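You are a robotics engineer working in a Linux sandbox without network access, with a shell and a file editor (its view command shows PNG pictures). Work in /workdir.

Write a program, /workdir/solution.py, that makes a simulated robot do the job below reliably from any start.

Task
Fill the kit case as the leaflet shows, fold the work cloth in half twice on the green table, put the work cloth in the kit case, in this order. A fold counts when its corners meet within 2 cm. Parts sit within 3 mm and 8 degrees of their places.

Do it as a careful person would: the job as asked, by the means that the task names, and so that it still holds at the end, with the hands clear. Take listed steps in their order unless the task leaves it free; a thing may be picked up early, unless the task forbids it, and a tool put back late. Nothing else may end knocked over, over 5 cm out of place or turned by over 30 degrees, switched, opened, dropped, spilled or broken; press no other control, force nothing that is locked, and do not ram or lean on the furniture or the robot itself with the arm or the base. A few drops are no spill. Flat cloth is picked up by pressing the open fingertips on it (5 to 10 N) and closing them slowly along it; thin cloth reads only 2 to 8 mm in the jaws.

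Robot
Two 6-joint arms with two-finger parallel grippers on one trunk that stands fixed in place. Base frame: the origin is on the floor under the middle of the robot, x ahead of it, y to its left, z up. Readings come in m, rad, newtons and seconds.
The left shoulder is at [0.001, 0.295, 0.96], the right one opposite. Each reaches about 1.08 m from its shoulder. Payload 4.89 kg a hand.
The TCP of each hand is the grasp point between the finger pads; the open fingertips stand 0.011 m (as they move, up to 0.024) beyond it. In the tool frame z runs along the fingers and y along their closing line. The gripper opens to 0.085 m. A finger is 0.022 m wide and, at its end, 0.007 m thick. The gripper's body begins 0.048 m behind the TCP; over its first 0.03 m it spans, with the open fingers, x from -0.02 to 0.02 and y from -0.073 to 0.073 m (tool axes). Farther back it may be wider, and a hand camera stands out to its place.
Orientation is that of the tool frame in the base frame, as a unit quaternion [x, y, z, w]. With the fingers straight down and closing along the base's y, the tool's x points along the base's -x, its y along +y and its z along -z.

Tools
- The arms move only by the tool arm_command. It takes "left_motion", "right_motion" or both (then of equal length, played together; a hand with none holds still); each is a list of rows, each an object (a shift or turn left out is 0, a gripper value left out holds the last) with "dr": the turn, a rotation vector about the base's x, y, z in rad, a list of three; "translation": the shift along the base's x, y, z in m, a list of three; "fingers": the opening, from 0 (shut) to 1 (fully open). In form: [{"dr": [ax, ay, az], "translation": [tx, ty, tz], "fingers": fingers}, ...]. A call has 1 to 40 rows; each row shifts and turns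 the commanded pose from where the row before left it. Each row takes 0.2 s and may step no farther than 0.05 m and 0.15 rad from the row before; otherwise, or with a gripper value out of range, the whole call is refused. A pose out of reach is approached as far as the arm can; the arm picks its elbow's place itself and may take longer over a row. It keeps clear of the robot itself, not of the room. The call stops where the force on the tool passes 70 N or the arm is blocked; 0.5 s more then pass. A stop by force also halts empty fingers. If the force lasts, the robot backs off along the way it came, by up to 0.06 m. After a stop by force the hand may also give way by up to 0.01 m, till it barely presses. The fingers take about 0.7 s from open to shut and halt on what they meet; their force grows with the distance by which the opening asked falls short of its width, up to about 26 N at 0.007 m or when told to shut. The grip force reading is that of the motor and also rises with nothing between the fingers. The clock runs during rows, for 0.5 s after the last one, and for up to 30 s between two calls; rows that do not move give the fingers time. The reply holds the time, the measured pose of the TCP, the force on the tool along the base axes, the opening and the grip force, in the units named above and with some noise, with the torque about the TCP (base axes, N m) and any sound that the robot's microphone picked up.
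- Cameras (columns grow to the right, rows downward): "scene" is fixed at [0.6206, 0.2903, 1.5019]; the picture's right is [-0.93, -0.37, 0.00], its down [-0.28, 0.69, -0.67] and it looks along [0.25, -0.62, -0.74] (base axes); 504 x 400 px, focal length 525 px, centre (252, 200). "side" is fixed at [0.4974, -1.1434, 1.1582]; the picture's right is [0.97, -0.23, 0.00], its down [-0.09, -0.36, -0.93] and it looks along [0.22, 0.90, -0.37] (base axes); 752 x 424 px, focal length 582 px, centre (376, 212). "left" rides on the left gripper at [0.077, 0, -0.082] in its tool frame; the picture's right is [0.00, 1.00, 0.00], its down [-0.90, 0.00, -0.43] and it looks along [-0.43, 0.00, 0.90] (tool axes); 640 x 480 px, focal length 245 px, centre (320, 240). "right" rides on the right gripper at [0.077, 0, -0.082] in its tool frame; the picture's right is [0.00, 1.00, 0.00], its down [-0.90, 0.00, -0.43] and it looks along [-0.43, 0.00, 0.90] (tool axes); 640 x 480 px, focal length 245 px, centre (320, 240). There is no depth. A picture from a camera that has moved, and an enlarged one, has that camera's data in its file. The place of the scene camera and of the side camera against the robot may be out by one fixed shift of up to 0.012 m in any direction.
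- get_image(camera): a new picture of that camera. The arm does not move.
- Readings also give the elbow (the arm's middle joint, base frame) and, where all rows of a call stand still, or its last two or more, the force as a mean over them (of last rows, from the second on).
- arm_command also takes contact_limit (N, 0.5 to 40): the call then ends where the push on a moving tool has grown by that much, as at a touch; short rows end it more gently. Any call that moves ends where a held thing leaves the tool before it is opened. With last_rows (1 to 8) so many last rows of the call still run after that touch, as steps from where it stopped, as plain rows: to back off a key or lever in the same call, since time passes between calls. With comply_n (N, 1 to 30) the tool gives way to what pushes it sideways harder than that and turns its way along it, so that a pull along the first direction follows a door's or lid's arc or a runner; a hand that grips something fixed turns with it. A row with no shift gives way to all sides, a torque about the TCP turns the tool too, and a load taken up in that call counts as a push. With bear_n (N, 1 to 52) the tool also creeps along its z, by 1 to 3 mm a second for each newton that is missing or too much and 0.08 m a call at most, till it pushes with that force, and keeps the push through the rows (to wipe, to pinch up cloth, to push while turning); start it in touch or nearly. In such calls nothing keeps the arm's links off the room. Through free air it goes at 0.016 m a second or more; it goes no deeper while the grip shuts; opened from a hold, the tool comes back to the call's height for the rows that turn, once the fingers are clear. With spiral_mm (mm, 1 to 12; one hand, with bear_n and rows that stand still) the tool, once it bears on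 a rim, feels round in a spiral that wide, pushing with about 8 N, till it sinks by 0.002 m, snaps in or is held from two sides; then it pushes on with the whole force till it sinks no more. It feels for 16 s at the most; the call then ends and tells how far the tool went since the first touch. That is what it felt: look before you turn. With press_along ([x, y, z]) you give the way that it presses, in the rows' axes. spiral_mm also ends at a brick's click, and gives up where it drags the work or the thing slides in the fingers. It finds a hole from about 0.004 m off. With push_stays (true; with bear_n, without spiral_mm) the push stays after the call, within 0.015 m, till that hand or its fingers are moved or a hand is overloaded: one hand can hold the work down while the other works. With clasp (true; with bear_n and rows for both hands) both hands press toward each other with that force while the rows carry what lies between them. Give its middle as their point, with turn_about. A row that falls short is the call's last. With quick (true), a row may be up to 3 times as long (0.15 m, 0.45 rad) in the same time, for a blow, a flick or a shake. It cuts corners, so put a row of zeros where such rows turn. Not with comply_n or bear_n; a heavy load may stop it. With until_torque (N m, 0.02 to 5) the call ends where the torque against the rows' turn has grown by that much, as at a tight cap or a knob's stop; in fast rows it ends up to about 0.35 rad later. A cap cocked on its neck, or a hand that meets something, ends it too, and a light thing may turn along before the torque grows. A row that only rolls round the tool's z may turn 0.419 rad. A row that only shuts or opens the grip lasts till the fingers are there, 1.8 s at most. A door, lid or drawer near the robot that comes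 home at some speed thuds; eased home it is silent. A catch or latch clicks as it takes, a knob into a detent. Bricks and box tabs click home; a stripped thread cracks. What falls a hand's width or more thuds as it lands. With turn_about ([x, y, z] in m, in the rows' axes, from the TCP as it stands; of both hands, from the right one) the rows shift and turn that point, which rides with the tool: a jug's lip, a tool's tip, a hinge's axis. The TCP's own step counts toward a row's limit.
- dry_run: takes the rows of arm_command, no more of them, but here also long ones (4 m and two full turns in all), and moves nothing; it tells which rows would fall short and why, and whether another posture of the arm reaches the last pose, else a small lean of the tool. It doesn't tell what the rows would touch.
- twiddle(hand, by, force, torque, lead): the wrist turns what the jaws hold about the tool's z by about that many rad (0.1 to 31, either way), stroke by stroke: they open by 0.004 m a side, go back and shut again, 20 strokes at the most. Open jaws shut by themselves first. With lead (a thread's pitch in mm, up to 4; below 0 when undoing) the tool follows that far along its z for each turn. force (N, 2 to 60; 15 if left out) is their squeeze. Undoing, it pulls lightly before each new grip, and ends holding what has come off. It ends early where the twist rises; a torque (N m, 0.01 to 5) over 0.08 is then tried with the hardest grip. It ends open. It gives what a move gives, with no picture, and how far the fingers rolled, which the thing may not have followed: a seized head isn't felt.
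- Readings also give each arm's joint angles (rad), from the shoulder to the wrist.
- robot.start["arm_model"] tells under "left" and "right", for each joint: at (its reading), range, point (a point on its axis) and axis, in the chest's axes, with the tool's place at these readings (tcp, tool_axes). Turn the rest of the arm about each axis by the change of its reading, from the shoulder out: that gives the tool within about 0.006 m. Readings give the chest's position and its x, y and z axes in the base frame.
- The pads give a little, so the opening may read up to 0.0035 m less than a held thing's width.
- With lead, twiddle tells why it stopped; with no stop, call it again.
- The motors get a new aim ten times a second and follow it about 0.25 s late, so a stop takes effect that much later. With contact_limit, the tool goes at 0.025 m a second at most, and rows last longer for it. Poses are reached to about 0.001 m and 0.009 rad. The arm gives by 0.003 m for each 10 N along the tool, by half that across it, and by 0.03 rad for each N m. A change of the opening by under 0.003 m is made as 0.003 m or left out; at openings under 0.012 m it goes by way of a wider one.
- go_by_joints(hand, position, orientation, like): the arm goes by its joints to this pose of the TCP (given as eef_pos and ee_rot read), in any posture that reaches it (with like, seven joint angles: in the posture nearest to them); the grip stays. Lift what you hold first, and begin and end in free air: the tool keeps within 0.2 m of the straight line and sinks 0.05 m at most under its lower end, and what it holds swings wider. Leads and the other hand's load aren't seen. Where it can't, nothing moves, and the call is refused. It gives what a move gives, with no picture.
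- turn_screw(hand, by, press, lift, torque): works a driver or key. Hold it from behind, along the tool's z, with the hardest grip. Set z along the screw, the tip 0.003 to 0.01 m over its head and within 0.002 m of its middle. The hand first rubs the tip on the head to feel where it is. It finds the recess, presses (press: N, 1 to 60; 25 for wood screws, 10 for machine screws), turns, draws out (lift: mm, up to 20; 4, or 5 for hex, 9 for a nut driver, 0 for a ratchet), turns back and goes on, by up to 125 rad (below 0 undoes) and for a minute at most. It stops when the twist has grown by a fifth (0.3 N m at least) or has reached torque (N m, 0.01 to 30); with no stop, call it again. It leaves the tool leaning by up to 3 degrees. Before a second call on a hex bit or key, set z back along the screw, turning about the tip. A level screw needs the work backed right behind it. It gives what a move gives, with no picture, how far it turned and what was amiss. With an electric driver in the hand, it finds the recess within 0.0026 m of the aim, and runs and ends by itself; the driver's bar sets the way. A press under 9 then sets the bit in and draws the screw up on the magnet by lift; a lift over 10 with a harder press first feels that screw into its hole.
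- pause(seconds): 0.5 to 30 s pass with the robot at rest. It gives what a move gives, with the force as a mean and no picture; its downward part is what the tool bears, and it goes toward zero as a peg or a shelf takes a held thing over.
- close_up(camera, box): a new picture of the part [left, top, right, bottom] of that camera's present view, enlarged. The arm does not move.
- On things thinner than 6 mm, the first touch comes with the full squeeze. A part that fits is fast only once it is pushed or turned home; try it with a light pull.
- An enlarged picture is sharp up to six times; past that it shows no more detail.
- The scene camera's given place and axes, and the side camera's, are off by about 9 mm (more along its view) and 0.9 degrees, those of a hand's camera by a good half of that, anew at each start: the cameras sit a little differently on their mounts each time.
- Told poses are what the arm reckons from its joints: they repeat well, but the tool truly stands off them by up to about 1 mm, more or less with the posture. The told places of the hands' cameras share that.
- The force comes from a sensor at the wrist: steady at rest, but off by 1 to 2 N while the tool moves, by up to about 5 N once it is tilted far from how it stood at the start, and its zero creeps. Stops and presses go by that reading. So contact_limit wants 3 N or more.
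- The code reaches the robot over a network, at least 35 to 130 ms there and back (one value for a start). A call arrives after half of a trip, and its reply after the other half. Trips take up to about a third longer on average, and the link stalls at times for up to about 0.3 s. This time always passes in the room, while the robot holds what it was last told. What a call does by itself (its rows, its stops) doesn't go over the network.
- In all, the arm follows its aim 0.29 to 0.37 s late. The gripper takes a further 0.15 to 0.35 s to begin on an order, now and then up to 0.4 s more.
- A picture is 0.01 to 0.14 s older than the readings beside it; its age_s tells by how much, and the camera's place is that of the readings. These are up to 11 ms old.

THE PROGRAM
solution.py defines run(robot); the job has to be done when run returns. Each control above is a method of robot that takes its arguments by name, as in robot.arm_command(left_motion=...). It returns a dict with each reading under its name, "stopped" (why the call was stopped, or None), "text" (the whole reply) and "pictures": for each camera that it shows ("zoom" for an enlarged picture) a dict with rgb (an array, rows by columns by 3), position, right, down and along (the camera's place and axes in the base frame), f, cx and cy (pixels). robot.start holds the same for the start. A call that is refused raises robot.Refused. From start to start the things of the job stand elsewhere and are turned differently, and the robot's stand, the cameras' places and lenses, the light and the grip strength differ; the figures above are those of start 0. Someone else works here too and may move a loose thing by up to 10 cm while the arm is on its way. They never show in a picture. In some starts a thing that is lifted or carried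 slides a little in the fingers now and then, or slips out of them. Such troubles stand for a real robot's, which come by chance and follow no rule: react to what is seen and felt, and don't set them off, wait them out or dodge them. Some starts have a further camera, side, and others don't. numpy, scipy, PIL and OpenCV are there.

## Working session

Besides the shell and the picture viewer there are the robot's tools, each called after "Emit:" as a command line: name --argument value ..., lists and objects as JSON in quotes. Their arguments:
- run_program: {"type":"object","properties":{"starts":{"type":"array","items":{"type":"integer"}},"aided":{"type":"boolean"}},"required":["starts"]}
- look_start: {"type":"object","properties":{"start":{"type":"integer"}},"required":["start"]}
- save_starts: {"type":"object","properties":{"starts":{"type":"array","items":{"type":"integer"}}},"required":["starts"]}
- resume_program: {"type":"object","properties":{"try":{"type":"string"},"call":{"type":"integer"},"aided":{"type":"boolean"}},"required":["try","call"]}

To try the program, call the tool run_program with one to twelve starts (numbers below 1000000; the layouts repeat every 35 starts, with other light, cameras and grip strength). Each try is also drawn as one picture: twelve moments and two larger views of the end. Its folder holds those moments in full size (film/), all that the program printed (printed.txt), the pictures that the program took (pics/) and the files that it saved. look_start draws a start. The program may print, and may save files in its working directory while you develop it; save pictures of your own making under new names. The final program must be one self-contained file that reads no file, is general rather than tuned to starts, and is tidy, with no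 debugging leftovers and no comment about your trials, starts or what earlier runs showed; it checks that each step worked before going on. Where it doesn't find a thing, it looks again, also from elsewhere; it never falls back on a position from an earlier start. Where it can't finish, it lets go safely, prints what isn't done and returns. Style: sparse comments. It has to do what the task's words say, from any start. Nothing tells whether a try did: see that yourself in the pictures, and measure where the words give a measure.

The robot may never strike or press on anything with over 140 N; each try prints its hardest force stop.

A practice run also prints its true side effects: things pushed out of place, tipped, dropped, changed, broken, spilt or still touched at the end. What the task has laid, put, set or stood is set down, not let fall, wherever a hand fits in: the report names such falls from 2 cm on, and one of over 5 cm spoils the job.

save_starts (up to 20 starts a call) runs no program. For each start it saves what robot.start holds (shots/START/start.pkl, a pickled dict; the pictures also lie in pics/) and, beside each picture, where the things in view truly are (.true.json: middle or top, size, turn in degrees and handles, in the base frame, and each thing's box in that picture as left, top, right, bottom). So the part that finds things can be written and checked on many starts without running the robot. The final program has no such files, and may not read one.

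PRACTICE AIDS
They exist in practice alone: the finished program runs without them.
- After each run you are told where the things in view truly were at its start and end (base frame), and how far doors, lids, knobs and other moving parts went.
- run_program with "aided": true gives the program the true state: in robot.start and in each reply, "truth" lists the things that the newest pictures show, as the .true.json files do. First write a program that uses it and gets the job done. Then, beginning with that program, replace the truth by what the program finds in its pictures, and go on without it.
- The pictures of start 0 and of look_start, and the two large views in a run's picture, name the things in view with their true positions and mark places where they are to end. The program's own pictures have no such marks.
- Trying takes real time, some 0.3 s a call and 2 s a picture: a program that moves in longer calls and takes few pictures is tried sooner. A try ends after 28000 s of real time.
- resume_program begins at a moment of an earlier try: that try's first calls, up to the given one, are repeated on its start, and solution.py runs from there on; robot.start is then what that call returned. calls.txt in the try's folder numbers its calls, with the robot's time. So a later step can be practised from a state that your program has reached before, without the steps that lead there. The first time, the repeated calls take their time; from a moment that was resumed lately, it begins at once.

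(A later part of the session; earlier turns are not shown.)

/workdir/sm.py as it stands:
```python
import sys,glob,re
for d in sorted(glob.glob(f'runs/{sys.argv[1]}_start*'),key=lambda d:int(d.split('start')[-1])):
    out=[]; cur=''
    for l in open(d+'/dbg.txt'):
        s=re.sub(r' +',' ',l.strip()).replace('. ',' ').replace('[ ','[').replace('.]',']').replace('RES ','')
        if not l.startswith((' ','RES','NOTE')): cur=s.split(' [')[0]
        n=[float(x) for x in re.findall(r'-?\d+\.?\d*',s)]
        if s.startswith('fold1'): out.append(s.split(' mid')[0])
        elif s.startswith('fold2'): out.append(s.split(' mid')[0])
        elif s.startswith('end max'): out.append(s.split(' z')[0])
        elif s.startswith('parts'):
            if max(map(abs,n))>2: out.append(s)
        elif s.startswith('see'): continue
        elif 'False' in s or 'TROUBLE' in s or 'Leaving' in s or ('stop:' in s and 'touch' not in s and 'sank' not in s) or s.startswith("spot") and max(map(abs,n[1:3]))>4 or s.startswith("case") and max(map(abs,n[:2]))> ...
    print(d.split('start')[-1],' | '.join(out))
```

Emit:
run_program --starts '[200,215,216,217,218,219,220,221,222,223,224,229]' --aided true

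```text
start 200: the program ran to its end; ended at 459 s after 288 calls; force stops 0; side effects: none; picture: runs/063_start200/film.png
truly, at the start (base frame, m): kit case middle [0.756, -0.147, 0.755], turned -95.0 degrees; amber bead tube middle [0.801, 0.017, 0.772], turned -90.0 degrees; rose kit spool middle [0.737, 0.017, 0.766], turned -90.0 degrees; mint kit spool middle [0.801, 0.083, 0.766], turned -90.0 degrees; blue bead tube middle [0.737, 0.083, 0.772], turned -90.0 degrees; clasp tin middle [0.665, 0.018, 0.759], turned -90.0 degrees; needle case middle [0.859, 0.017, 0.77], turned -90.0 degrees; glue stick middle [0.859, 0.083, 0.775], turned -90.0 degrees; wax block middle [0.665, 0.085, 0.76], turned 0.0 degrees; work cloth middle [0.803, -0.431, 0.741], its own corners [[0.652, -0.314, 0.741], [0.684, -0.573, 0.741], [0.945, -0.544, 0.741], [0.913, -0.286, 0.741]], 100% lying open; green table top [0.9, 0.005, 0.74], turned -90.0 degrees; kit case top [0.82, -0.153, 0.746], turned -95.0 degrees; goods tray middle [0.755, 0.05, 0.746], turned -90.0 degrees; teal t-shirt middle [0.757, 0.367, 0.762], its own corners (two of the hem, then the upper outer ends) [[0.706, 0.36, 0.745], [0.725, 0.369, 0.742], [0.795, 0.31, 0.741], [0.673, 0.445, 0.741]], the middle of its top edge [0.805, 0.411, 0.742], 23% lying open; calculator middle [0.45, -0.73, 0.81], turned 174.0 degrees; rubber stamp middle [0.48, -0.85, 0.839], turned -172.0 degrees
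truly, at the end (base frame, m): kit case middle [0.759, -0.145, 0.755], turned -95.0 degrees; amber bead tube middle [0.704, -0.067, 0.774], turned -95.0 degrees; rose kit spool middle [0.7, -0.114, 0.768], turned -95.0 degrees; mint kit spool middle [0.696, -0.166, 0.768], turned -95.0 degrees; blue bead tube middle [0.691, -0.212, 0.774], turned -96.0 degrees; clasp tin middle [0.643, -0.066, 0.761], turned -95.0 degrees; needle case middle [0.638, -0.116, 0.772], turned -94.0 degrees; glue stick middle [0.635, -0.152, 0.777], turned -95.0 degrees; wax block middle [0.631, -0.201, 0.762], turned -95.0 degrees; work cloth middle [0.826, -0.149, 0.751], its own corners [[0.756, -0.204, 0.747], [0.757, -0.197, 0.752], [0.755, -0.203, 0.751], [0.762, -0.207, 0.748]], 28% lying open; green table top [0.9, 0.005, 0.74], turned -90.0 degrees; kit case top [0.823, -0.151, 0.746], turned -95.0 degrees; kit leaflet middle [1.06, -0.028, 0.873], turned -84.0 degrees; goods tray middle [0.755, 0.05, 0.746], turned -90.0 degrees; teal t-shirt middle [0.757, 0.367, 0.762], its own corners (two of the hem, then the upper outer ends) [[0.706, 0.36, 0.745], [0.725, 0.369, 0.742], [0.795, 0.31, 0.741], [0.673, 0.445, 0.741]], the middle of its top edge [0.805, 0.411, 0.742], 23% lying open

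start 215: the program ran to its end; ended at 499 s after 304 calls; force stops 0; side effects: none; picture: runs/063_start215/film.png
truly, at the start (base frame, m): kit case middle [0.75, -0.206, 0.755], turned -95.0 degrees; amber bead tube middle [0.787, -0.031, 0.772], turned -91.0 degrees; rose kit spool middle [0.723, -0.03, 0.766], turned -91.0 degrees; mint kit spool middle [0.788, 0.035, 0.766], turned -91.0 degrees; blue bead tube middle [0.724, 0.036, 0.772], turned -91.0 degrees; clasp tin middle [0.651, -0.028, 0.759], turned -91.0 degrees; needle case middle [0.845, -0.032, 0.77], turned -91.0 degrees; glue stick middle [0.846, 0.034, 0.775], turned -91.0 degrees; wax block middle [0.652, 0.039, 0.76], turned -1.0 degrees; work cloth middle [0.825, -0.493, 0.741], its own corners [[0.712, -0.339, 0.741], [0.671, -0.596, 0.741], [0.93, -0.641, 0.741], [0.971, -0.384, 0.741]], 100% lying open; green table top [0.9, -0.045, 0.74], turned -90.0 degrees; kit case top [0.814, -0.211, 0.746], turned -95.0 degrees; goods tray middle [0.742, 0.003, 0.746], turned -91.0 degrees; calculator middle [0.45, -0.78, 0.81], turned 174.0 degrees
truly, at the end (base frame, m): kit case middle [0.755, -0.201, 0.755], turned -95.0 degrees; amber bead tube middle [0.7, -0.123, 0.774], turned -99.0 degrees; rose kit spool middle [0.696, -0.17, 0.768], turned -95.0 degrees; mint kit spool middle [0.692, -0.221, 0.768], turned -95.0 degrees; blue bead tube middle [0.687, -0.267, 0.774], turned -95.0 degrees; clasp tin middle [0.639, -0.122, 0.761], turned -95.0 degrees; needle case middle [0.634, -0.172, 0.772], turned -95.0 degrees; glue stick middle [0.631, -0.208, 0.777], turned -80.0 degrees; wax block middle [0.627, -0.256, 0.762], turned -95.0 degrees; work cloth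 middle [0.818, -0.206, 0.753], its own corners [[0.762, -0.268, 0.747], [0.756, -0.268, 0.751], [0.76, -0.272, 0.75], [0.762, -0.266, 0.749]], 27% lying open; green table top [0.9, -0.045, 0.74], turned -90.0 degrees; kit case top [0.819, -0.207, 0.746], turned -95.0 degrees; kit leaflet middle [1.094, -0.177, 0.873], turned -93.0 degrees; goods tray middle [0.742, 0.003, 0.746], turned -91.0 degrees; teal t-shirt middle [0.758, 0.317, 0.762], its own corners (two of the hem, then the upper outer ends) [[0.706, 0.31, 0.745], [0.725, 0.318, 0.742], [0.795, 0.259, 0.741], [0.673, 0.395, 0.741]], the middle of its top edge [0.805, 0.361, 0.742], 23% lying open

start 216: the program ran to its end; ended at 448 s after 285 calls; force stops 0; side effects: none; picture: runs/063_start216/film.png
truly, at the start (base frame, m): kit case middle [0.791, -0.212, 0.755], turned -98.0 degrees; amber bead tube middle [0.816, -0.031, 0.772], turned -91.0 degrees; rose kit spool middle [0.752, -0.03, 0.766], turned -91.0 degrees; mint kit spool middle [0.817, 0.035, 0.766], turned -91.0 degrees; blue bead tube middle [0.753, 0.036, 0.772], turned -91.0 degrees; clasp tin middle [0.68, -0.027, 0.759], turned -91.0 degrees; needle case middle [0.874, -0.032, 0.77], turned -91.0 degrees; glue stick middle [0.875, 0.034, 0.775], turned -91.0 degrees; wax block middle [0.681, 0.04, 0.76], turned -1.0 degrees; work cloth middle [0.766, -0.481, 0.741], its own corners [[0.633, -0.345, 0.741], [0.629, -0.605, 0.741], [0.892, -0.613, 0.741], [0.896, -0.352, 0.741]], 100% lying open; green table top [0.9, -0.045, 0.74], turned -90.0 degrees; kit case top [0.854, -0.221, 0.746], turned -98.0 degrees; calculator middle [0.45, -0.78, 0.81], turned 174.0 degrees; goods tray middle [0.77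, 0.003, 0.746], turned -91.0 degrees; teal t-shirt middle [0.757, 0.317, 0.762], its own corners (two of the hem, then the upper outer ends) [[0.706, 0.31, 0.745], [0.725, 0.319, 0.742], [0.795, 0.26, 0.741], [0.673, 0.395, 0.741]], the middle of its top edge [0.805, 0.361, 0.742], 23% lying open; rubber stamp middle [0.48, -0.9, 0.839], turned -172.0 degrees
truly, at the end (base frame, m): kit case middle [0.796, -0.208, 0.755], turned -98.0 degrees; amber bead tube middle [0.745, -0.128, 0.774], turned -98.0 degrees; rose kit spool middle [0.739, -0.174, 0.768], turned -98.0 degrees; mint kit spool middle [0.731, -0.225, 0.768], turned -98.0 degrees; blue bead tube middle [0.725, -0.271, 0.774], turned -100.0 degrees; clasp tin middle [0.684, -0.124, 0.761], turned -98.0 degrees; needle case middle [0.677, -0.173, 0.772], turned -97.0 degrees; glue stick middle [0.672, -0.209, 0.777], turned -98.0 degrees; wax block middle [0.665, -0.257, 0.762], turned -98.0 degrees; work cloth middle [0.858, -0.214, 0.751], its own corners [[0.786, -0.266, 0.747], [0.786, -0.264, 0.752], [0.786, -0.267, 0.75], [0.794, -0.268, 0.749]], 27% lying open; green table top [0.9, -0.045, 0.74], turned -90.0 degrees; kit case top [0.859, -0.217, 0.746], turned -98.0 degrees; kit leaflet middle [1.105, -0.17, 0.873], turned -91.0 degrees; goods tray middle [0.77, 0.003, 0.746], turned -91.0 degrees; teal t-shirt middle [0.757, 0.317, 0.762], its own corners (two of the hem, then the upper outer ends) [[0.706, 0.31, 0.745], [0.725, 0.319, 0.742], [0.795, 0.26, 0.741], [0.673, 0.395, 0.741]], the middle of its top edge [0.805, 0.361, 0.742], 23% lying open

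start 217: the program ran to its end; ended at 488 s after 296 calls; force stops 0; side effects: none; picture: runs/063_start217/film.png
truly, at the start (base frame, m): kit case middle [0.766, -0.241, 0.755], turned -90.0 degrees; amber bead tube middle [0.801, -0.083, 0.772], turned -90.0 degrees; rose kit spool middle [0.737, -0.083, 0.766], turned -90.0 degrees; mint kit spool middle [0.801, -0.017, 0.766], turned -90.0 degrees; blue bead tube middle [0.737, -0.017, 0.772], turned -90.0 degrees; clasp tin middle [0.665, -0.082, 0.759], turned -90.0 degrees; needle case middle [0.859, -0.083, 0.77], turned -90.0 degrees; glue stick middle [0.859, -0.017, 0.775], turned -90.0 degrees; wax block middle [0.665, -0.015, 0.76], turned 0.0 degrees; work cloth middle [0.761, -0.55, 0.741], its own corners [[0.627, -0.414, 0.741], [0.625, -0.675, 0.741], [0.887, -0.681, 0.741], [0.89, -0.421, 0.741]], 100% lying open; green table top [0.9, -0.095, 0.74], turned -90.0 degrees; kit case top [0.83, -0.241, 0.746], turned -90.0 degrees; goods tray middle [0.755, -0.05, 0.746], turned -90.0 degrees; teal t-shirt middle [0.757, 0.267, 0.762], its own corners (two of the hem, then the upper outer ends) [[0.706, 0.26, 0.745], [0.725, 0.269, 0.742], [0.795, 0.21, 0.741], [0.673, 0.345, 0.741]], the middle of its top edge [0.805, 0.311, 0.742], 23% lying open; calculator middle [0.45, -0.83, 0.81], turned 174.0 degrees
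truly, at the end (base frame, m): kit case middle [0.766, -0.237, 0.755], turned -90.0 degrees; amber bead tube middle [0.705, -0.165, 0.774], turned -89.0 degrees; rose kit spool middle [0.705, -0.211, 0.768], turned -89.0 degrees; mint kit spool middle [0.705, -0.263, 0.768], turned -89.0 degrees; blue bead tube middle [0.705, -0.309, 0.774], turned -90.0 degrees; clasp tin middle [0.644, -0.17, 0.761], turned -89.0 degrees; needle case middle [0.644, -0.219, 0.772], turned -90.0 degrees; glue stick middle [0.644, -0.256, 0.777], turned -89.0 degrees; wax block middle [0.644, -0.305, 0.762], turned -90.0 degrees; work cloth middle [0.83, -0.233, 0.751], its own corners [[0.763, -0.294, 0.747], [0.768, -0.289, 0.752], [0.766, -0.295, 0.75], [0.768, -0.295, 0.748]], 27% lying open; green table top [0.9, -0.095, 0.74], turned -90.0 degrees; kit case top [0.83, -0.237, 0.746], turned -90.0 degrees; kit leaflet middle [1.081, -0.291, 0.873], turned -96.0 degrees; goods tray middle [0.755, -0.05, 0.746], turned -90.0 degrees; teal t-shirt middle [0.757, 0.267, 0.762], its own corners (two of the hem, then the upper outer ends) [[0.706, 0.26, 0.745], [0.725, 0.269, 0.742], [0.795, 0.21, 0.741], [0.673, 0.345, 0.741]], the middle of its top edge [0.805, 0.311, 0.742], 23% lying open

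start 218: the program ran to its end; ended at 510 s after 326 calls; force stops 0; side effects: none; picture: runs/063_start218/film.png
truly, at the start (base frame, m): kit case middle [0.783, -0.14, 0.755], turned -90.0 degrees; amber bead tube middle [0.79, 0.02, 0.772], turned -88.0 degrees; rose kit spool middle [0.726, 0.018, 0.766], turned -88.0 degrees; mint kit spool middle [0.787, 0.086, 0.766], turned -88.0 degrees; blue bead tube middle [0.723, 0.084, 0.772], turned -88.0 degrees; clasp tin middle [0.654, 0.016, 0.759], turned -88.0 degrees; needle case middle [0.848, 0.023, 0.77], turned -88.0 degrees; glue stick middle [0.845, 0.089, 0.775], turned -88.0 degrees; wax block middle [0.651, 0.083, 0.76], turned 2.0 degrees; work cloth middle [0.836, -0.446, 0.741], its own corners [[0.689, -0.324, 0.741], [0.713, -0.584, 0.741], [0.975, -0.562, 0.741], [0.951, -0.303, 0.741]], 100% lying open; green table top [0.9, 0.005, 0.74], turned -90.0 degrees; kit case top [0.847, -0.141, 0.746], turned -90.0 degrees; teal t-shirt middle [0.758, 0.367, 0.762], its own corners (two of the hem, then the upper outer ends) [[0.706, 0.36, 0.745], [0.725, 0.368, 0.742], [0.795, 0.309, 0.741], [0.673, 0.445, 0.741]], the middle of its top edge [0.805, 0.411, 0.742], 23% lying open; goods tray middle [0.742, 0.051, 0.746], turned -88.0 degrees; calculator middle [0.45, -0.73, 0.81], turned 174.0 degrees
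truly, at the end (base frame, m): kit case middle [0.786, -0.135, 0.755], turned -91.0 degrees; amber bead tube middle [0.725, -0.062, 0.774], turned -91.0 degrees; rose kit spool middle [0.725, -0.108, 0.768], turned -91.0 degrees; mint kit spool middle [0.724, -0.16, 0.768], turned -90.0 degrees; blue bead tube middle [0.724, -0.206, 0.774], turned -90.0 degrees; clasp tin middle [0.665, -0.066, 0.761], turned -92.0 degrees; needle case middle [0.664, -0.116, 0.772], turned -92.0 degrees; glue stick middle [0.663, -0.152, 0.777], turned -91.0 degrees; wax block middle [0.663, -0.201, 0.762], turned -91.0 degrees; work cloth middle [0.842, -0.133, 0.754], its own corners [[0.76, -0.168, 0.747], [0.787, -0.2, 0.748], [0.791, -0.207, 0.747], [0.792, -0.194, 0.747]], 29% lying open; green table top [0.9, 0.005, 0.74], turned -90.0 degrees; kit case top [0.85, -0.136, 0.746], turned -91.0 degrees; kit leaflet middle [1.075, -0.001, 0.873], turned -91.0 degrees; goods tray middle [0.742, 0.051, 0.746], turned -88.0 degrees; teal t-shirt middle [0.758, 0.367, 0.762], its own corners (two of the hem, then the upper outer ends) [[0.706, 0.36, 0.745], [0.725, 0.368, 0.742], [0.795, 0.309, 0.741], [0.673, 0.445, 0.741]], the middle of its top edge [0.805, 0.411, 0.742], 23% lying open

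start 219: the program ran to its end; ended at 450 s after 300 calls; force stops 0; side effects: none; picture: runs/063_start219/film.png
truly, at the start (base frame, m): kit case middle [0.787, -0.198, 0.755], turned -88.0 degrees; amber bead tube middle [0.801, -0.033, 0.772], turned -90.0 degrees; rose kit spool middle [0.737, -0.033, 0.766], turned -90.0 degrees; mint kit spool middle [0.801, 0.033, 0.766], turned -90.0 degrees; blue bead tube middle [0.737, 0.033, 0.772], turned -90.0 degrees; clasp tin middle [0.665, -0.032, 0.759], turned -90.0 degrees; needle case middle [0.859, -0.033, 0.77], turned -90.0 degrees; glue stick middle [0.859, 0.033, 0.775], turned -90.0 degrees; wax block middle [0.665, 0.035, 0.76], turned 0.0 degrees; work cloth middle [0.803, -0.477, 0.741], its own corners [[0.644, -0.37, 0.741], [0.693, -0.626, 0.741], [0.952, -0.58, 0.741], [0.903, -0.325, 0.741]], 100% lying open; green table top [0.9, -0.045, 0.74], turned -90.0 degrees; kit case top [0.851, -0.196, 0.746], turned -88.0 degrees; goods tray middle [0.755, 0.0, 0.746], turned -90.0 degrees; teal t-shirt middle [0.757, 0.317, 0.762], its own corners (two of the hem, then the upper outer ends) [[0.706, 0.31, 0.745], [0.725, 0.319, 0.742], [0.795, 0.26, 0.741], [0.673, 0.395, 0.741]], the middle of its top edge [0.805, 0.361, 0.742], 23% lying open
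truly, at the end (base frame, m): kit case middle [0.787, -0.197, 0.755], turned -88.0 degrees; amber bead tube middle [0.723, -0.127, 0.774], turned -88.0 degrees; rose kit spool middle [0.724, -0.173, 0.768], turned -88.0 degrees; mint kit spool middle [0.725, -0.225, 0.768], turned -88.0 degrees; blue bead tube middle [0.727, -0.271, 0.774], turned -89.0 degrees; clasp tin middle [0.662, -0.133, 0.761], turned -88.0 degrees; needle case middle [0.663, -0.183, 0.772], turned -88.0 degrees; glue stick middle [0.665, -0.219, 0.777], turned -88.0 degrees; wax block middle [0.666, -0.269, 0.762], turned -88.0 degrees; work cloth middle [0.846, -0.193, 0.751], its own corners [[0.788, -0.261, 0.747], [0.789, -0.254, 0.752], [0.788, -0.262, 0.751], [0.793, -0.262, 0.748]], 27% lying open; green table top [0.9, -0.045, 0.74], turned -90.0 degrees; kit case top [0.85, -0.195, 0.746], turned -88.0 degrees; kit leaflet middle [1.11, -0.091, 0.873], turned -92.0 degrees; goods tray middle [0.755, 0.0, 0.746], turned -90.0 degrees; teal t-shirt middle [0.757, 0.317, 0.762], its own corners (two of the hem, then the upper outer ends) [[0.706, 0.31, 0.745], [0.725, 0.319, 0.742], [0.795, 0.26, 0.741], [0.673, 0.395, 0.741]], the middle of its top edge [0.805, 0.361, 0.742], 23% lying open

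start 220: the program ran to its end; ended at 451 s after 285 calls; force stops 0; side effects: none; picture: runs/063_start220/film.png
truly, at the start (base frame, m): kit case middle [0.78, -0.146, 0.755], turned -93.0 degrees; amber bead tube middle [0.801, 0.017, 0.772], turned -90.0 degrees; rose kit spool middle [0.737, 0.017, 0.766], turned -90.0 degrees; mint kit spool middle [0.801, 0.083, 0.766], turned -90.0 degrees; blue bead tube middle [0.737, 0.083, 0.772], turned -90.0 degrees; clasp tin middle [0.665, 0.018, 0.759], turned -90.0 degrees; needle case middle [0.859, 0.017, 0.77], turned -90.0 degrees; glue stick middle [0.859, 0.083, 0.775], turned -90.0 degrees; wax block middle [0.665, 0.085, 0.76], turned 0.0 degrees; work cloth middle [0.735, -0.424, 0.741], its own corners [[0.613, -0.277, 0.741], [0.589, -0.536, 0.741], [0.85, -0.564, 0.741], [0.874, -0.305, 0.741]], 100% lying open; green table top [0.9, 0.005, 0.74], turned -90.0 degrees; kit case top [0.844, -0.15, 0.746], turned -93.0 degrees; goods tray middle [0.755, 0.05, 0.746], turned -90.0 degrees; teal t-shirt middle [0.757, 0.367, 0.762], its own corners (two of the hem, then the upper outer ends) [[0.706, 0.36, 0.745], [0.725, 0.369, 0.742], [0.795, 0.31, 0.741], [0.673, 0.445, 0.741]], the middle of its top edge [0.805, 0.411, 0.742], 23% lying open; calculator middle [0.45, -0.73, 0.81], turned 174.0 degrees
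truly, at the end (base frame, m): kit case middle [0.78, -0.143, 0.755], turned -94.0 degrees; amber bead tube middle [0.724, -0.067, 0.774], turned -94.0 degrees; rose kit spool middle [0.72, -0.114, 0.768], turned -94.0 degrees; mint kit spool middle [0.717, -0.165, 0.768], turned -94.0 degrees; blue bead tube middle [0.714, -0.211, 0.774], turned -94.0 degrees; clasp tin middle [0.662, -0.067, 0.761], turned -95.0 degrees; needle case middle [0.659, -0.117, 0.772], turned -94.0 degrees; glue stick middle [0.657, -0.153, 0.777], turned -94.0 degrees; wax block middle [0.654, -0.201, 0.762], turned -93.0 degrees; work cloth middle [0.844, -0.143, 0.752], its own corners [[0.777, -0.2, 0.747], [0.776, -0.197, 0.752], [0.775, -0.202, 0.75], [0.783, -0.2, 0.749]], 28% lying open; green table top [0.9, 0.005, 0.74], turned -90.0 degrees; kit case top [0.844, -0.147, 0.746], turned -94.0 degrees; kit leaflet middle [1.105, -0.136, 0.873], turned -87.0 degrees; goods tray middle [0.755, 0.05, 0.746], turned -90.0 degrees; teal t-shirt middle [0.757, 0.367, 0.762], its own corners (two of the hem, then the upper outer ends) [[0.706, 0.36, 0.745], [0.725, 0.369, 0.742], [0.795, 0.31, 0.741], [0.673, 0.445, 0.741]], the middle of its top edge [0.805, 0.411, 0.742], 23% lying open

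start 221: the program ran to its end; ended at 468 s after 288 calls; force stops 0; side effects: none; picture: runs/063_start221/film.png
truly, at the start (base frame, m): kit case middle [0.778, -0.158, 0.755], turned -89.0 degrees; amber bead tube middle [0.806, 0.018, 0.772], turned -94.0 degrees; rose kit spool middle [0.742, 0.022, 0.766], turned -94.0 degrees; mint kit spool middle [0.81, 0.084, 0.766], turned -94.0 degrees; blue bead tube middle [0.747, 0.088, 0.772], turned -94.0 degrees; clasp tin middle [0.671, 0.027, 0.759], turned -94.0 degrees; needle case middle [0.864, 0.014, 0.77], turned -94.0 degrees; glue stick middle [0.868, 0.08, 0.775], turned -94.0 degrees; wax block middle [0.675, 0.094, 0.76], turned -4.0 degrees; work cloth middle [0.795, -0.442, 0.741], its own corners [[0.672, -0.296, 0.741], [0.649, -0.555, 0.741], [0.911, -0.582, 0.741], [0.933, -0.323, 0.741]], 100% lying open; green table top [0.9, 0.005, 0.74], turned -90.0 degrees; kit case top [0.842, -0.157, 0.746], turned -89.0 degrees; calculator middle [0.45, -0.73, 0.81], turned 174.0 degrees
truly, at the end (base frame, m): kit case middle [0.783, -0.154, 0.755], turned -89.0 degrees; amber bead tube middle [0.721, -0.082, 0.774], turned -90.0 degrees; rose kit spool middle [0.721, -0.129, 0.768], turned -90.0 degrees; mint kit spool middle [0.722, -0.181, 0.768], turned -89.0 degrees; blue bead tube middle [0.723, -0.227, 0.774], turned -89.0 degrees; clasp tin middle [0.66, -0.088, 0.761], turned -89.0 degrees; needle case middle [0.66, -0.138, 0.772], turned -89.0 degrees; glue stick middle [0.661, -0.174, 0.777], turned -88.0 degrees; wax block middle [0.662, -0.222, 0.762], turned -89.0 degrees; work cloth middle [0.849, -0.15, 0.751], its own corners [[0.782, -0.21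, 0.747], [0.785, -0.21, 0.752], [0.788, -0.211, 0.751], [0.793, -0.214, 0.749]], 26% lying open; green table top [0.9, 0.005, 0.74], turned -90.0 degrees; kit case top [0.847, -0.153, 0.746], turned -89.0 degrees; kit leaflet middle [1.087, -0.158, 0.873], turned -82.0 degrees; goods tray middle [0.762, 0.054, 0.746], turned -94.0 degrees; teal t-shirt middle [0.758, 0.367, 0.762], its own corners (two of the hem, then the upper outer ends) [[0.706, 0.36, 0.745], [0.725, 0.368, 0.742], [0.795, 0.309, 0.741], [0.673, 0.445, 0.741]], the middle of its top edge [0.805, 0.411, 0.742], 23% lying open

start 222: the program ran to its end; ended at 426 s after 283 calls; force stops 0; side effects: none; picture: runs/063_start222/film.png
truly, at the start (base frame, m): kit case middle [0.752, -0.158, 0.755], turned -93.0 degrees; amber bead tube middle [0.836, 0.016, 0.772], turned -85.0 degrees; rose kit spool middle [0.772, 0.011, 0.766], turned -85.0 degrees; mint kit spool middle [0.83, 0.082, 0.766], turned -85.0 degrees; blue bead tube middle [0.766, 0.076, 0.772], turned -85.0 degrees; clasp tin middle [0.7, 0.006, 0.759], turned -85.0 degrees; needle case middle [0.893, 0.021, 0.77], turned -85.0 degrees; glue stick middle [0.888, 0.087, 0.775], turned -85.0 degrees; wax block middle [0.694, 0.072, 0.76], turned 5.0 degrees; work cloth middle [0.707, -0.404, 0.741], its own corners [[0.573, -0.269, 0.741], [0.571, -0.529, 0.741], [0.834, -0.535, 0.741], [0.836, -0.274, 0.741]], 100% lying open; green table top [0.9, 0.005, 0.74], turned -90.0 degrees; kit case top [0.816, -0.161, 0.746], turned -93.0 degrees; goods tray middle [0.787, 0.045, 0.746], turned -85.0 degrees; teal t-shirt middle [0.757, 0.367, 0.762], its own corners (two of the hem, then the upper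 outer ends) [[0.706, 0.36, 0.745], [0.725, 0.369, 0.742], [0.795, 0.31, 0.741], [0.673, 0.445, 0.741]], the middle of its top edge [0.805, 0.411, 0.742], 23% lying open
truly, at the end (base frame, m): kit case middle [0.751, -0.154, 0.755], turned -93.0 degrees; amber bead tube middle [0.692, -0.079, 0.774], turned -92.0 degrees; rose kit spool middle [0.69, -0.126, 0.768], turned -93.0 degrees; mint kit spool middle [0.688, -0.177, 0.768], turned -93.0 degrees; blue bead tube middle [0.686, -0.223, 0.774], turned -93.0 degrees; clasp tin middle [0.631, -0.08, 0.761], turned -92.0 degrees; needle case middle [0.628, -0.131, 0.772], turned -92.0 degrees; glue stick middle [0.627, -0.166, 0.777], turned -92.0 degrees; wax block middle [0.625, -0.215, 0.762], turned -93.0 degrees; work cloth middle [0.815, -0.154, 0.751], its own corners [[0.748, -0.214, 0.747], [0.747, -0.208, 0.753], [0.747, -0.209, 0.751], [0.756, -0.216, 0.749]], 26% lying open; green table top [0.9, 0.005, 0.74], turned -90.0 degrees; kit case top [0.815, -0.157, 0.746], turned -93.0 degrees; kit leaflet middle [1.071, -0.057, 0.873], turned -90.0 degrees; goods tray middle [0.787, 0.045, 0.746], turned -85.0 degrees; teal t-shirt middle [0.757, 0.367, 0.762], its own corners (two of the hem, then the upper outer ends) [[0.706, 0.36, 0.745], [0.725, 0.369, 0.742], [0.795, 0.31, 0.741], [0.673, 0.445, 0.741]], the middle of its top edge [0.805, 0.411, 0.742], 23% lying open

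start 223: the program ran to its end; ended at 446 s after 288 calls; force stops 0; side effects: none; picture: runs/063_start223/film.png
truly, at the start (base frame, m): kit case middle [0.747, -0.139, 0.755], turned -91.0 degrees; amber bead tube middle [0.801, 0.017, 0.772], turned -90.0 degrees; rose kit spool middle [0.737, 0.017, 0.766], turned -90.0 degrees; mint kit spool middle [0.801, 0.083, 0.766], turned -90.0 degrees; blue bead tube middle [0.737, 0.083, 0.772], turned -90.0 degrees; clasp tin middle [0.665, 0.018, 0.759], turned -90.0 degrees; needle case middle [0.859, 0.017, 0.77], turned -90.0 degrees; glue stick middle [0.859, 0.083, 0.775], turned -90.0 degrees; wax block middle [0.665, 0.085, 0.76], turned 0.0 degrees; work cloth middle [0.831, -0.413, 0.741], its own corners [[0.707, -0.268, 0.741], [0.686, -0.528, 0.741], [0.948, -0.552, 0.741], [0.968, -0.292, 0.741]], 100% lying open; green table top [0.9, 0.005, 0.74], turned -90.0 degrees; kit case top [0.811, -0.14, 0.746], turned -91.0 degrees; goods tray middle [0.755, 0.05, 0.746], turned -90.0 degrees; teal t-shirt middle [0.758, 0.367, 0.762], its own corners (two of the hem, then the upper outer ends) [[0.706, 0.36, 0.745], [0.725, 0.368, 0.742], [0.795, 0.309, 0.741], [0.673, 0.445, 0.741]], the middle of its top edge [0.805, 0.411, 0.742], 23% lying open; calculator middle [0.45, -0.73, 0.81], turned 174.0 degrees
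truly, at the end (base frame, m): kit case middle [0.748, -0.138, 0.755], turned -90.0 degrees; amber bead tube middle [0.687, -0.066, 0.774], turned -89.0 degrees; rose kit spool middle [0.686, -0.111, 0.768], turned -89.0 degrees; mint kit spool middle [0.686, -0.164, 0.768], turned -90.0 degrees; blue bead tube middle [0.686, -0.209, 0.774], turned -90.0 degrees; clasp tin middle [0.626, -0.069, 0.761], turned -89.0 degrees; needle case middle [0.625, -0.119, 0.772], turned -87.0 degrees; glue stick middle [0.625, -0.155, 0.777], turned -89.0 degrees; wax block middle [0.625, -0.204, 0.762], turned -90.0 degrees; work cloth middle [0.814, -0.138, 0.751], its own corners [[0.746, -0.195, 0.747], [0.75, -0.198, 0.752], [0.751, -0.199, 0.751], [0.757, -0.199, 0.748]], 27% lying open; green table top [0.9, 0.005, 0.74], turned -90.0 degrees; kit case top [0.812, -0.138, 0.746], turned -90.0 degrees; kit leaflet middle [1.102, -0.089, 0.873], turned -94.0 degrees; goods tray middle [0.755, 0.05, 0.746], turned -90.0 degrees; teal t-shirt middle [0.758, 0.367, 0.762], its own corners (two of the hem, then the upper outer ends) [[0.706, 0.36, 0.745], [0.725, 0.368, 0.742], [0.795, 0.309, 0.741], [0.673, 0.445, 0.741]], the middle of its top edge [0.805, 0.411, 0.742], 23% lying open

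start 224: the program ran to its end; ended at 439 s after 295 calls; force stops 0; side effects: none; picture: runs/063_start224/film.png
truly, at the start (base frame, m): kit case middle [0.842, -0.213, 0.755], turned -95.0 degrees; amber bead tube middle [0.866, -0.032, 0.772], turned -88.0 degrees; rose kit spool middle [0.802, -0.035, 0.766], turned -88.0 degrees; mint kit spool middle [0.863, 0.034, 0.766], turned -88.0 degrees; blue bead tube middle [0.799, 0.031, 0.772], turned -88.0 degrees; clasp tin middle [0.73, -0.037, 0.759], turned -88.0 degrees; needle case middle [0.924, -0.03, 0.77], turned -88.0 degrees; glue stick middle [0.921, 0.036, 0.775], turned -88.0 degrees; wax block middle [0.727, 0.03, 0.76], turned 2.0 degrees; work cloth middle [0.789, -0.461, 0.741], its own corners [[0.654, -0.326, 0.741], [0.653, -0.586, 0.741], [0.916, -0.591, 0.741], [0.917, -0.331, 0.741]], 100% lying open; green table top [0.95, -0.045, 0.74], turned -90.0 degrees; kit case top [0.905, -0.218, 0.746], turned -95.0 degrees; goods tray middle [0.819, -0.001, 0.746], turned -88.0 degrees; teal t-shirt middle [0.808, 0.317, 0.762], its own corners (two of the hem, then the upper outer ends) [[0.756, 0.31, 0.745], [0.775, 0.318, 0.742], [0.845, 0.259, 0.741], [0.723, 0.395, 0.741]], the middle of its top edge [0.855, 0.361, 0.742], 23% lying open
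truly, at the end (base frame, m): kit case middle [0.841, -0.21, 0.755], turned -95.0 degrees; amber bead tube middle [0.786, -0.132, 0.774], turned -95.0 degrees; rose kit spool middle [0.782, -0.179, 0.768], turned -95.0 degrees; mint kit spool middle [0.777, -0.23, 0.768], turned -94.0 degrees; blue bead tube middle [0.774, -0.276, 0.774], turned -95.0 degrees; clasp tin middle [0.725, -0.132, 0.761], turned -102.0 degrees; needle case middle [0.721, -0.181, 0.772], turned -95.0 degrees; glue stick middle [0.718, -0.217, 0.777], turned -94.0 degrees; wax block middle [0.713, -0.266, 0.762], turned -94.0 degrees; work cloth middle [0.906, -0.213, 0.751], its own corners [[0.837, -0.27, 0.747], [0.835, -0.264, 0.752], [0.836, -0.268, 0.751], [0.843, -0.271, 0.749]], 27% lying open; green table top [0.95, -0.045, 0.74], turned -90.0 degrees; kit case top [0.905, -0.215, 0.746], turned -95.0 degrees; kit leaflet middle [1.133, -0.155, 0.873], turned -87.0 degrees; goods tray middle [0.819, -0.001, 0.746], turned -88.0 degrees

start 229: the program ran to its end; ended at 550 s after 323 calls; force stops 0; side effects: none; picture: runs/063_start229/film.png
truly, at the start (base frame, m): kit case middle [0.753, -0.299, 0.755], turned -93.0 degrees; amber bead tube middle [0.801, -0.133, 0.772], turned -90.0 degrees; rose kit spool middle [0.737, -0.133, 0.766], turned -90.0 degrees; mint kit spool middle [0.801, -0.067, 0.766], turned -90.0 degrees; blue bead tube middle [0.737, -0.067, 0.772], turned -90.0 degrees; clasp tin middle [0.665, -0.132, 0.759], turned -90.0 degrees; needle case middle [0.859, -0.133, 0.77], turned -90.0 degrees; glue stick middle [0.859, -0.067, 0.775], turned -90.0 degrees; wax block middle [0.665, -0.065, 0.76], turned 0.0 degrees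; work cloth middle [0.83, -0.582, 0.741], its own corners [[0.673, -0.473, 0.741], [0.718, -0.73, 0.741], [0.977, -0.687, 0.741], [0.932, -0.431, 0.741]], 100% lying open; green table top [0.9, -0.145, 0.74], turned -90.0 degrees; kit case top [0.817, -0.301, 0.746], turned -93.0 degrees; goods tray middle [0.755, -0.1, 0.746], turned -90.0 degrees; teal t-shirt middle [0.757, 0.217, 0.762], its own corners (two of the hem, then the upper outer ends) [[0.706, 0.21, 0.745], [0.725, 0.219, 0.742], [0.795, 0.16, 0.741], [0.673, 0.295, 0.741]], the middle of its top edge [0.805, 0.261, 0.742], 23% lying open
truly, at the end (base frame, m): kit case middle [0.761, -0.296, 0.755], turned -93.0 degrees; amber bead tube middle [0.704, -0.22, 0.774], turned -93.0 degrees; rose kit spool middle [0.701, -0.267, 0.768], turned -94.0 degrees; mint kit spool middle [0.698, -0.318, 0.768], turned -93.0 degrees; blue bead tube middle [0.695, -0.364, 0.774], turned -94.0 degrees; clasp tin middle [0.643, -0.222, 0.761], turned -94.0 degrees; needle case middle [0.64, -0.271, 0.772], turned -93.0 degrees; glue stick middle [0.638, -0.307, 0.777], turned -94.0 degrees; wax block middle [0.635, -0.355, 0.762], turned -93.0 degrees; work cloth middle [0.827, -0.299, 0.751], its own corners [[0.759, -0.357, 0.747], [0.758, -0.353, 0.752], [0.758, -0.355, 0.751], [0.765, -0.358, 0.749]], 28% lying open; green table top [0.9, -0.145, 0.74], turned -90.0 degrees; kit case top [0.825, -0.299, 0.746], turned -93.0 degrees; kit leaflet middle [1.062, -0.201, 0.873], turned -92.0 degrees; goods tray middle [0.755, -0.1, 0.746], turned -90.0 degrees; teal t-shirt middle [0.757, 0.217, 0.762], its own corners (two of the hem, then the upper outer ends) [[0.706, 0.21, 0.745], [0.725, 0.219, 0.742],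 [0.795, 0.16, 0.741], [0.673, 0.295, 0.741]], the middle of its top edge [0.805, 0.261, 0.742], 23% lying open
```

```bash
cd /workdir; python3 sm.py 063
```

```text
200 fold1 L [-6 0] R [3 1] | fold2 [-2 -1] max 7.0 | end max 12.0 centre [4 3]
215 fold1 L [-5 -0] R [0 0] | fold2 [0 -1] max 6.0 | end max 7.0 centre [-0 1]
216 fold1 L [-8 -0] R [1 0] | fold2 [2 -2] max 8.0 | end max 9.0 centre [-1 2]
217 fold1 L [-6 -0] R [3 0] | fold2 [1 2] max 8.0 | end max 9.0 centre [2 3]
218 <clasp tin: confirm False [-66.4 -47.2 0 ] tilt 0 share 0.08> | <clasp tin: pick False w 56.0> | <clasp tin: spot 0.03 False [-66.4 -47.2 0 ] tilt 0> | fold1 L [-7 1] R [2 1] | fold2 [4 -0] max 8.0 | end max 50.0 centre [-6 1]
219 fold1 L [-5 -1] R [2 -0] | fold2 [-1 -0] max 8.0 | end max 10.0 centre [-3 4]
220 fold1 L [-6 -0] R [1 0] | fold2 [3 -2] max 8.0 | end max 8.0 centre [1 4]
221 fold1 L [-11 -0] R [-1 1] | fold2 [-1 0] max 11.0 | end max 12.0 centre [2 4]
222 fold1 L [-9 -0] R [2 1] | fold2 [-2 -4] max 9.0 | end max 13.0 centre [1 4]
223 fold1 L [-8 -0] R [1 1] | fold2 [-2 -2] max 8.0 | end max 12.0 centre [3 1]
224 fold1 L [-6 -0] R [1 0] | fold2 [1 -2] max 6.0 | end max 11.0 centre [2 0]
229 fold1 L [-6 1] R [2 1] | <second_fold: NOTE unmoved False> | <second_fold: pinch scoop [265] False 60.5 [-2.3 2.3 0.5]> | fold2 [-258 -2] max 258.0 | fold2 [-0 -2] max 7.0 | end max 9.0 centre [3 1]
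```

```bash
cd /workdir && sed -n '/stow/,$p' runs/063_start218/dbg.txt | cut -c1-260 | head -60; wc -l src/*.py
```

```text
stow [301]
   [305] stop: touch [-0.8 -0.5  3. ] 
   see [311] [ 0.778 -0.554] -89.3 size [ 83.5 127.9] area 111 False pred [ 0.  14.7] 0.7
   truth pairs [7, 8, 9, 15, 15, 16] [[63, -69, -19], [71, -68, -5], [69, -65, -20], [64, -61, -16]]
   follow True [ 0.776 -0.571] -89.1
   truth pairs [7, 8, 9, 15, 15, 16] [[46, -66, -19], [54, -66, -5], [52, -63, -20], [47, -58, -16]]
   pinch scoop [316] True 12.0 [0.9 0.6 2.3]
   case True [-2.5  0.1] 0.17
   case True [-0.5  1.1] -0.2
RES bay True [-2.5 -1. ] [118.3 133.3]
RES end max 50.0 centre [-6.  1.] z 8.0 [1. 2. 1. 1.]
RES parts [(0, 0), (0, 0), (1, 0), (0, 0), (1, 0), (1, 0), (1, 0), (1, 0)]
  175 src/a_core.py
  118 src/b_view.py
  393 src/c_things.py
  120 src/d_cell.py
  255 src/e_kit.py
  340 src/f_fold.py
   11 src/x_cloth.py
   30 src/x_collect.py
   32 src/x_drop.py
   45 src/x_exp.py
   14 src/x_expo.py
   26 src/x_f1.py
   30 src/x_f2.py
   32 src/x_f3.py
    9 src/x_full.py
   10 src/x_kit.py
  115 src/x_log.py
   51 src/x_p1.py
    8 src/x_shape.py
   16 src/y_run.py
 1830 total
```

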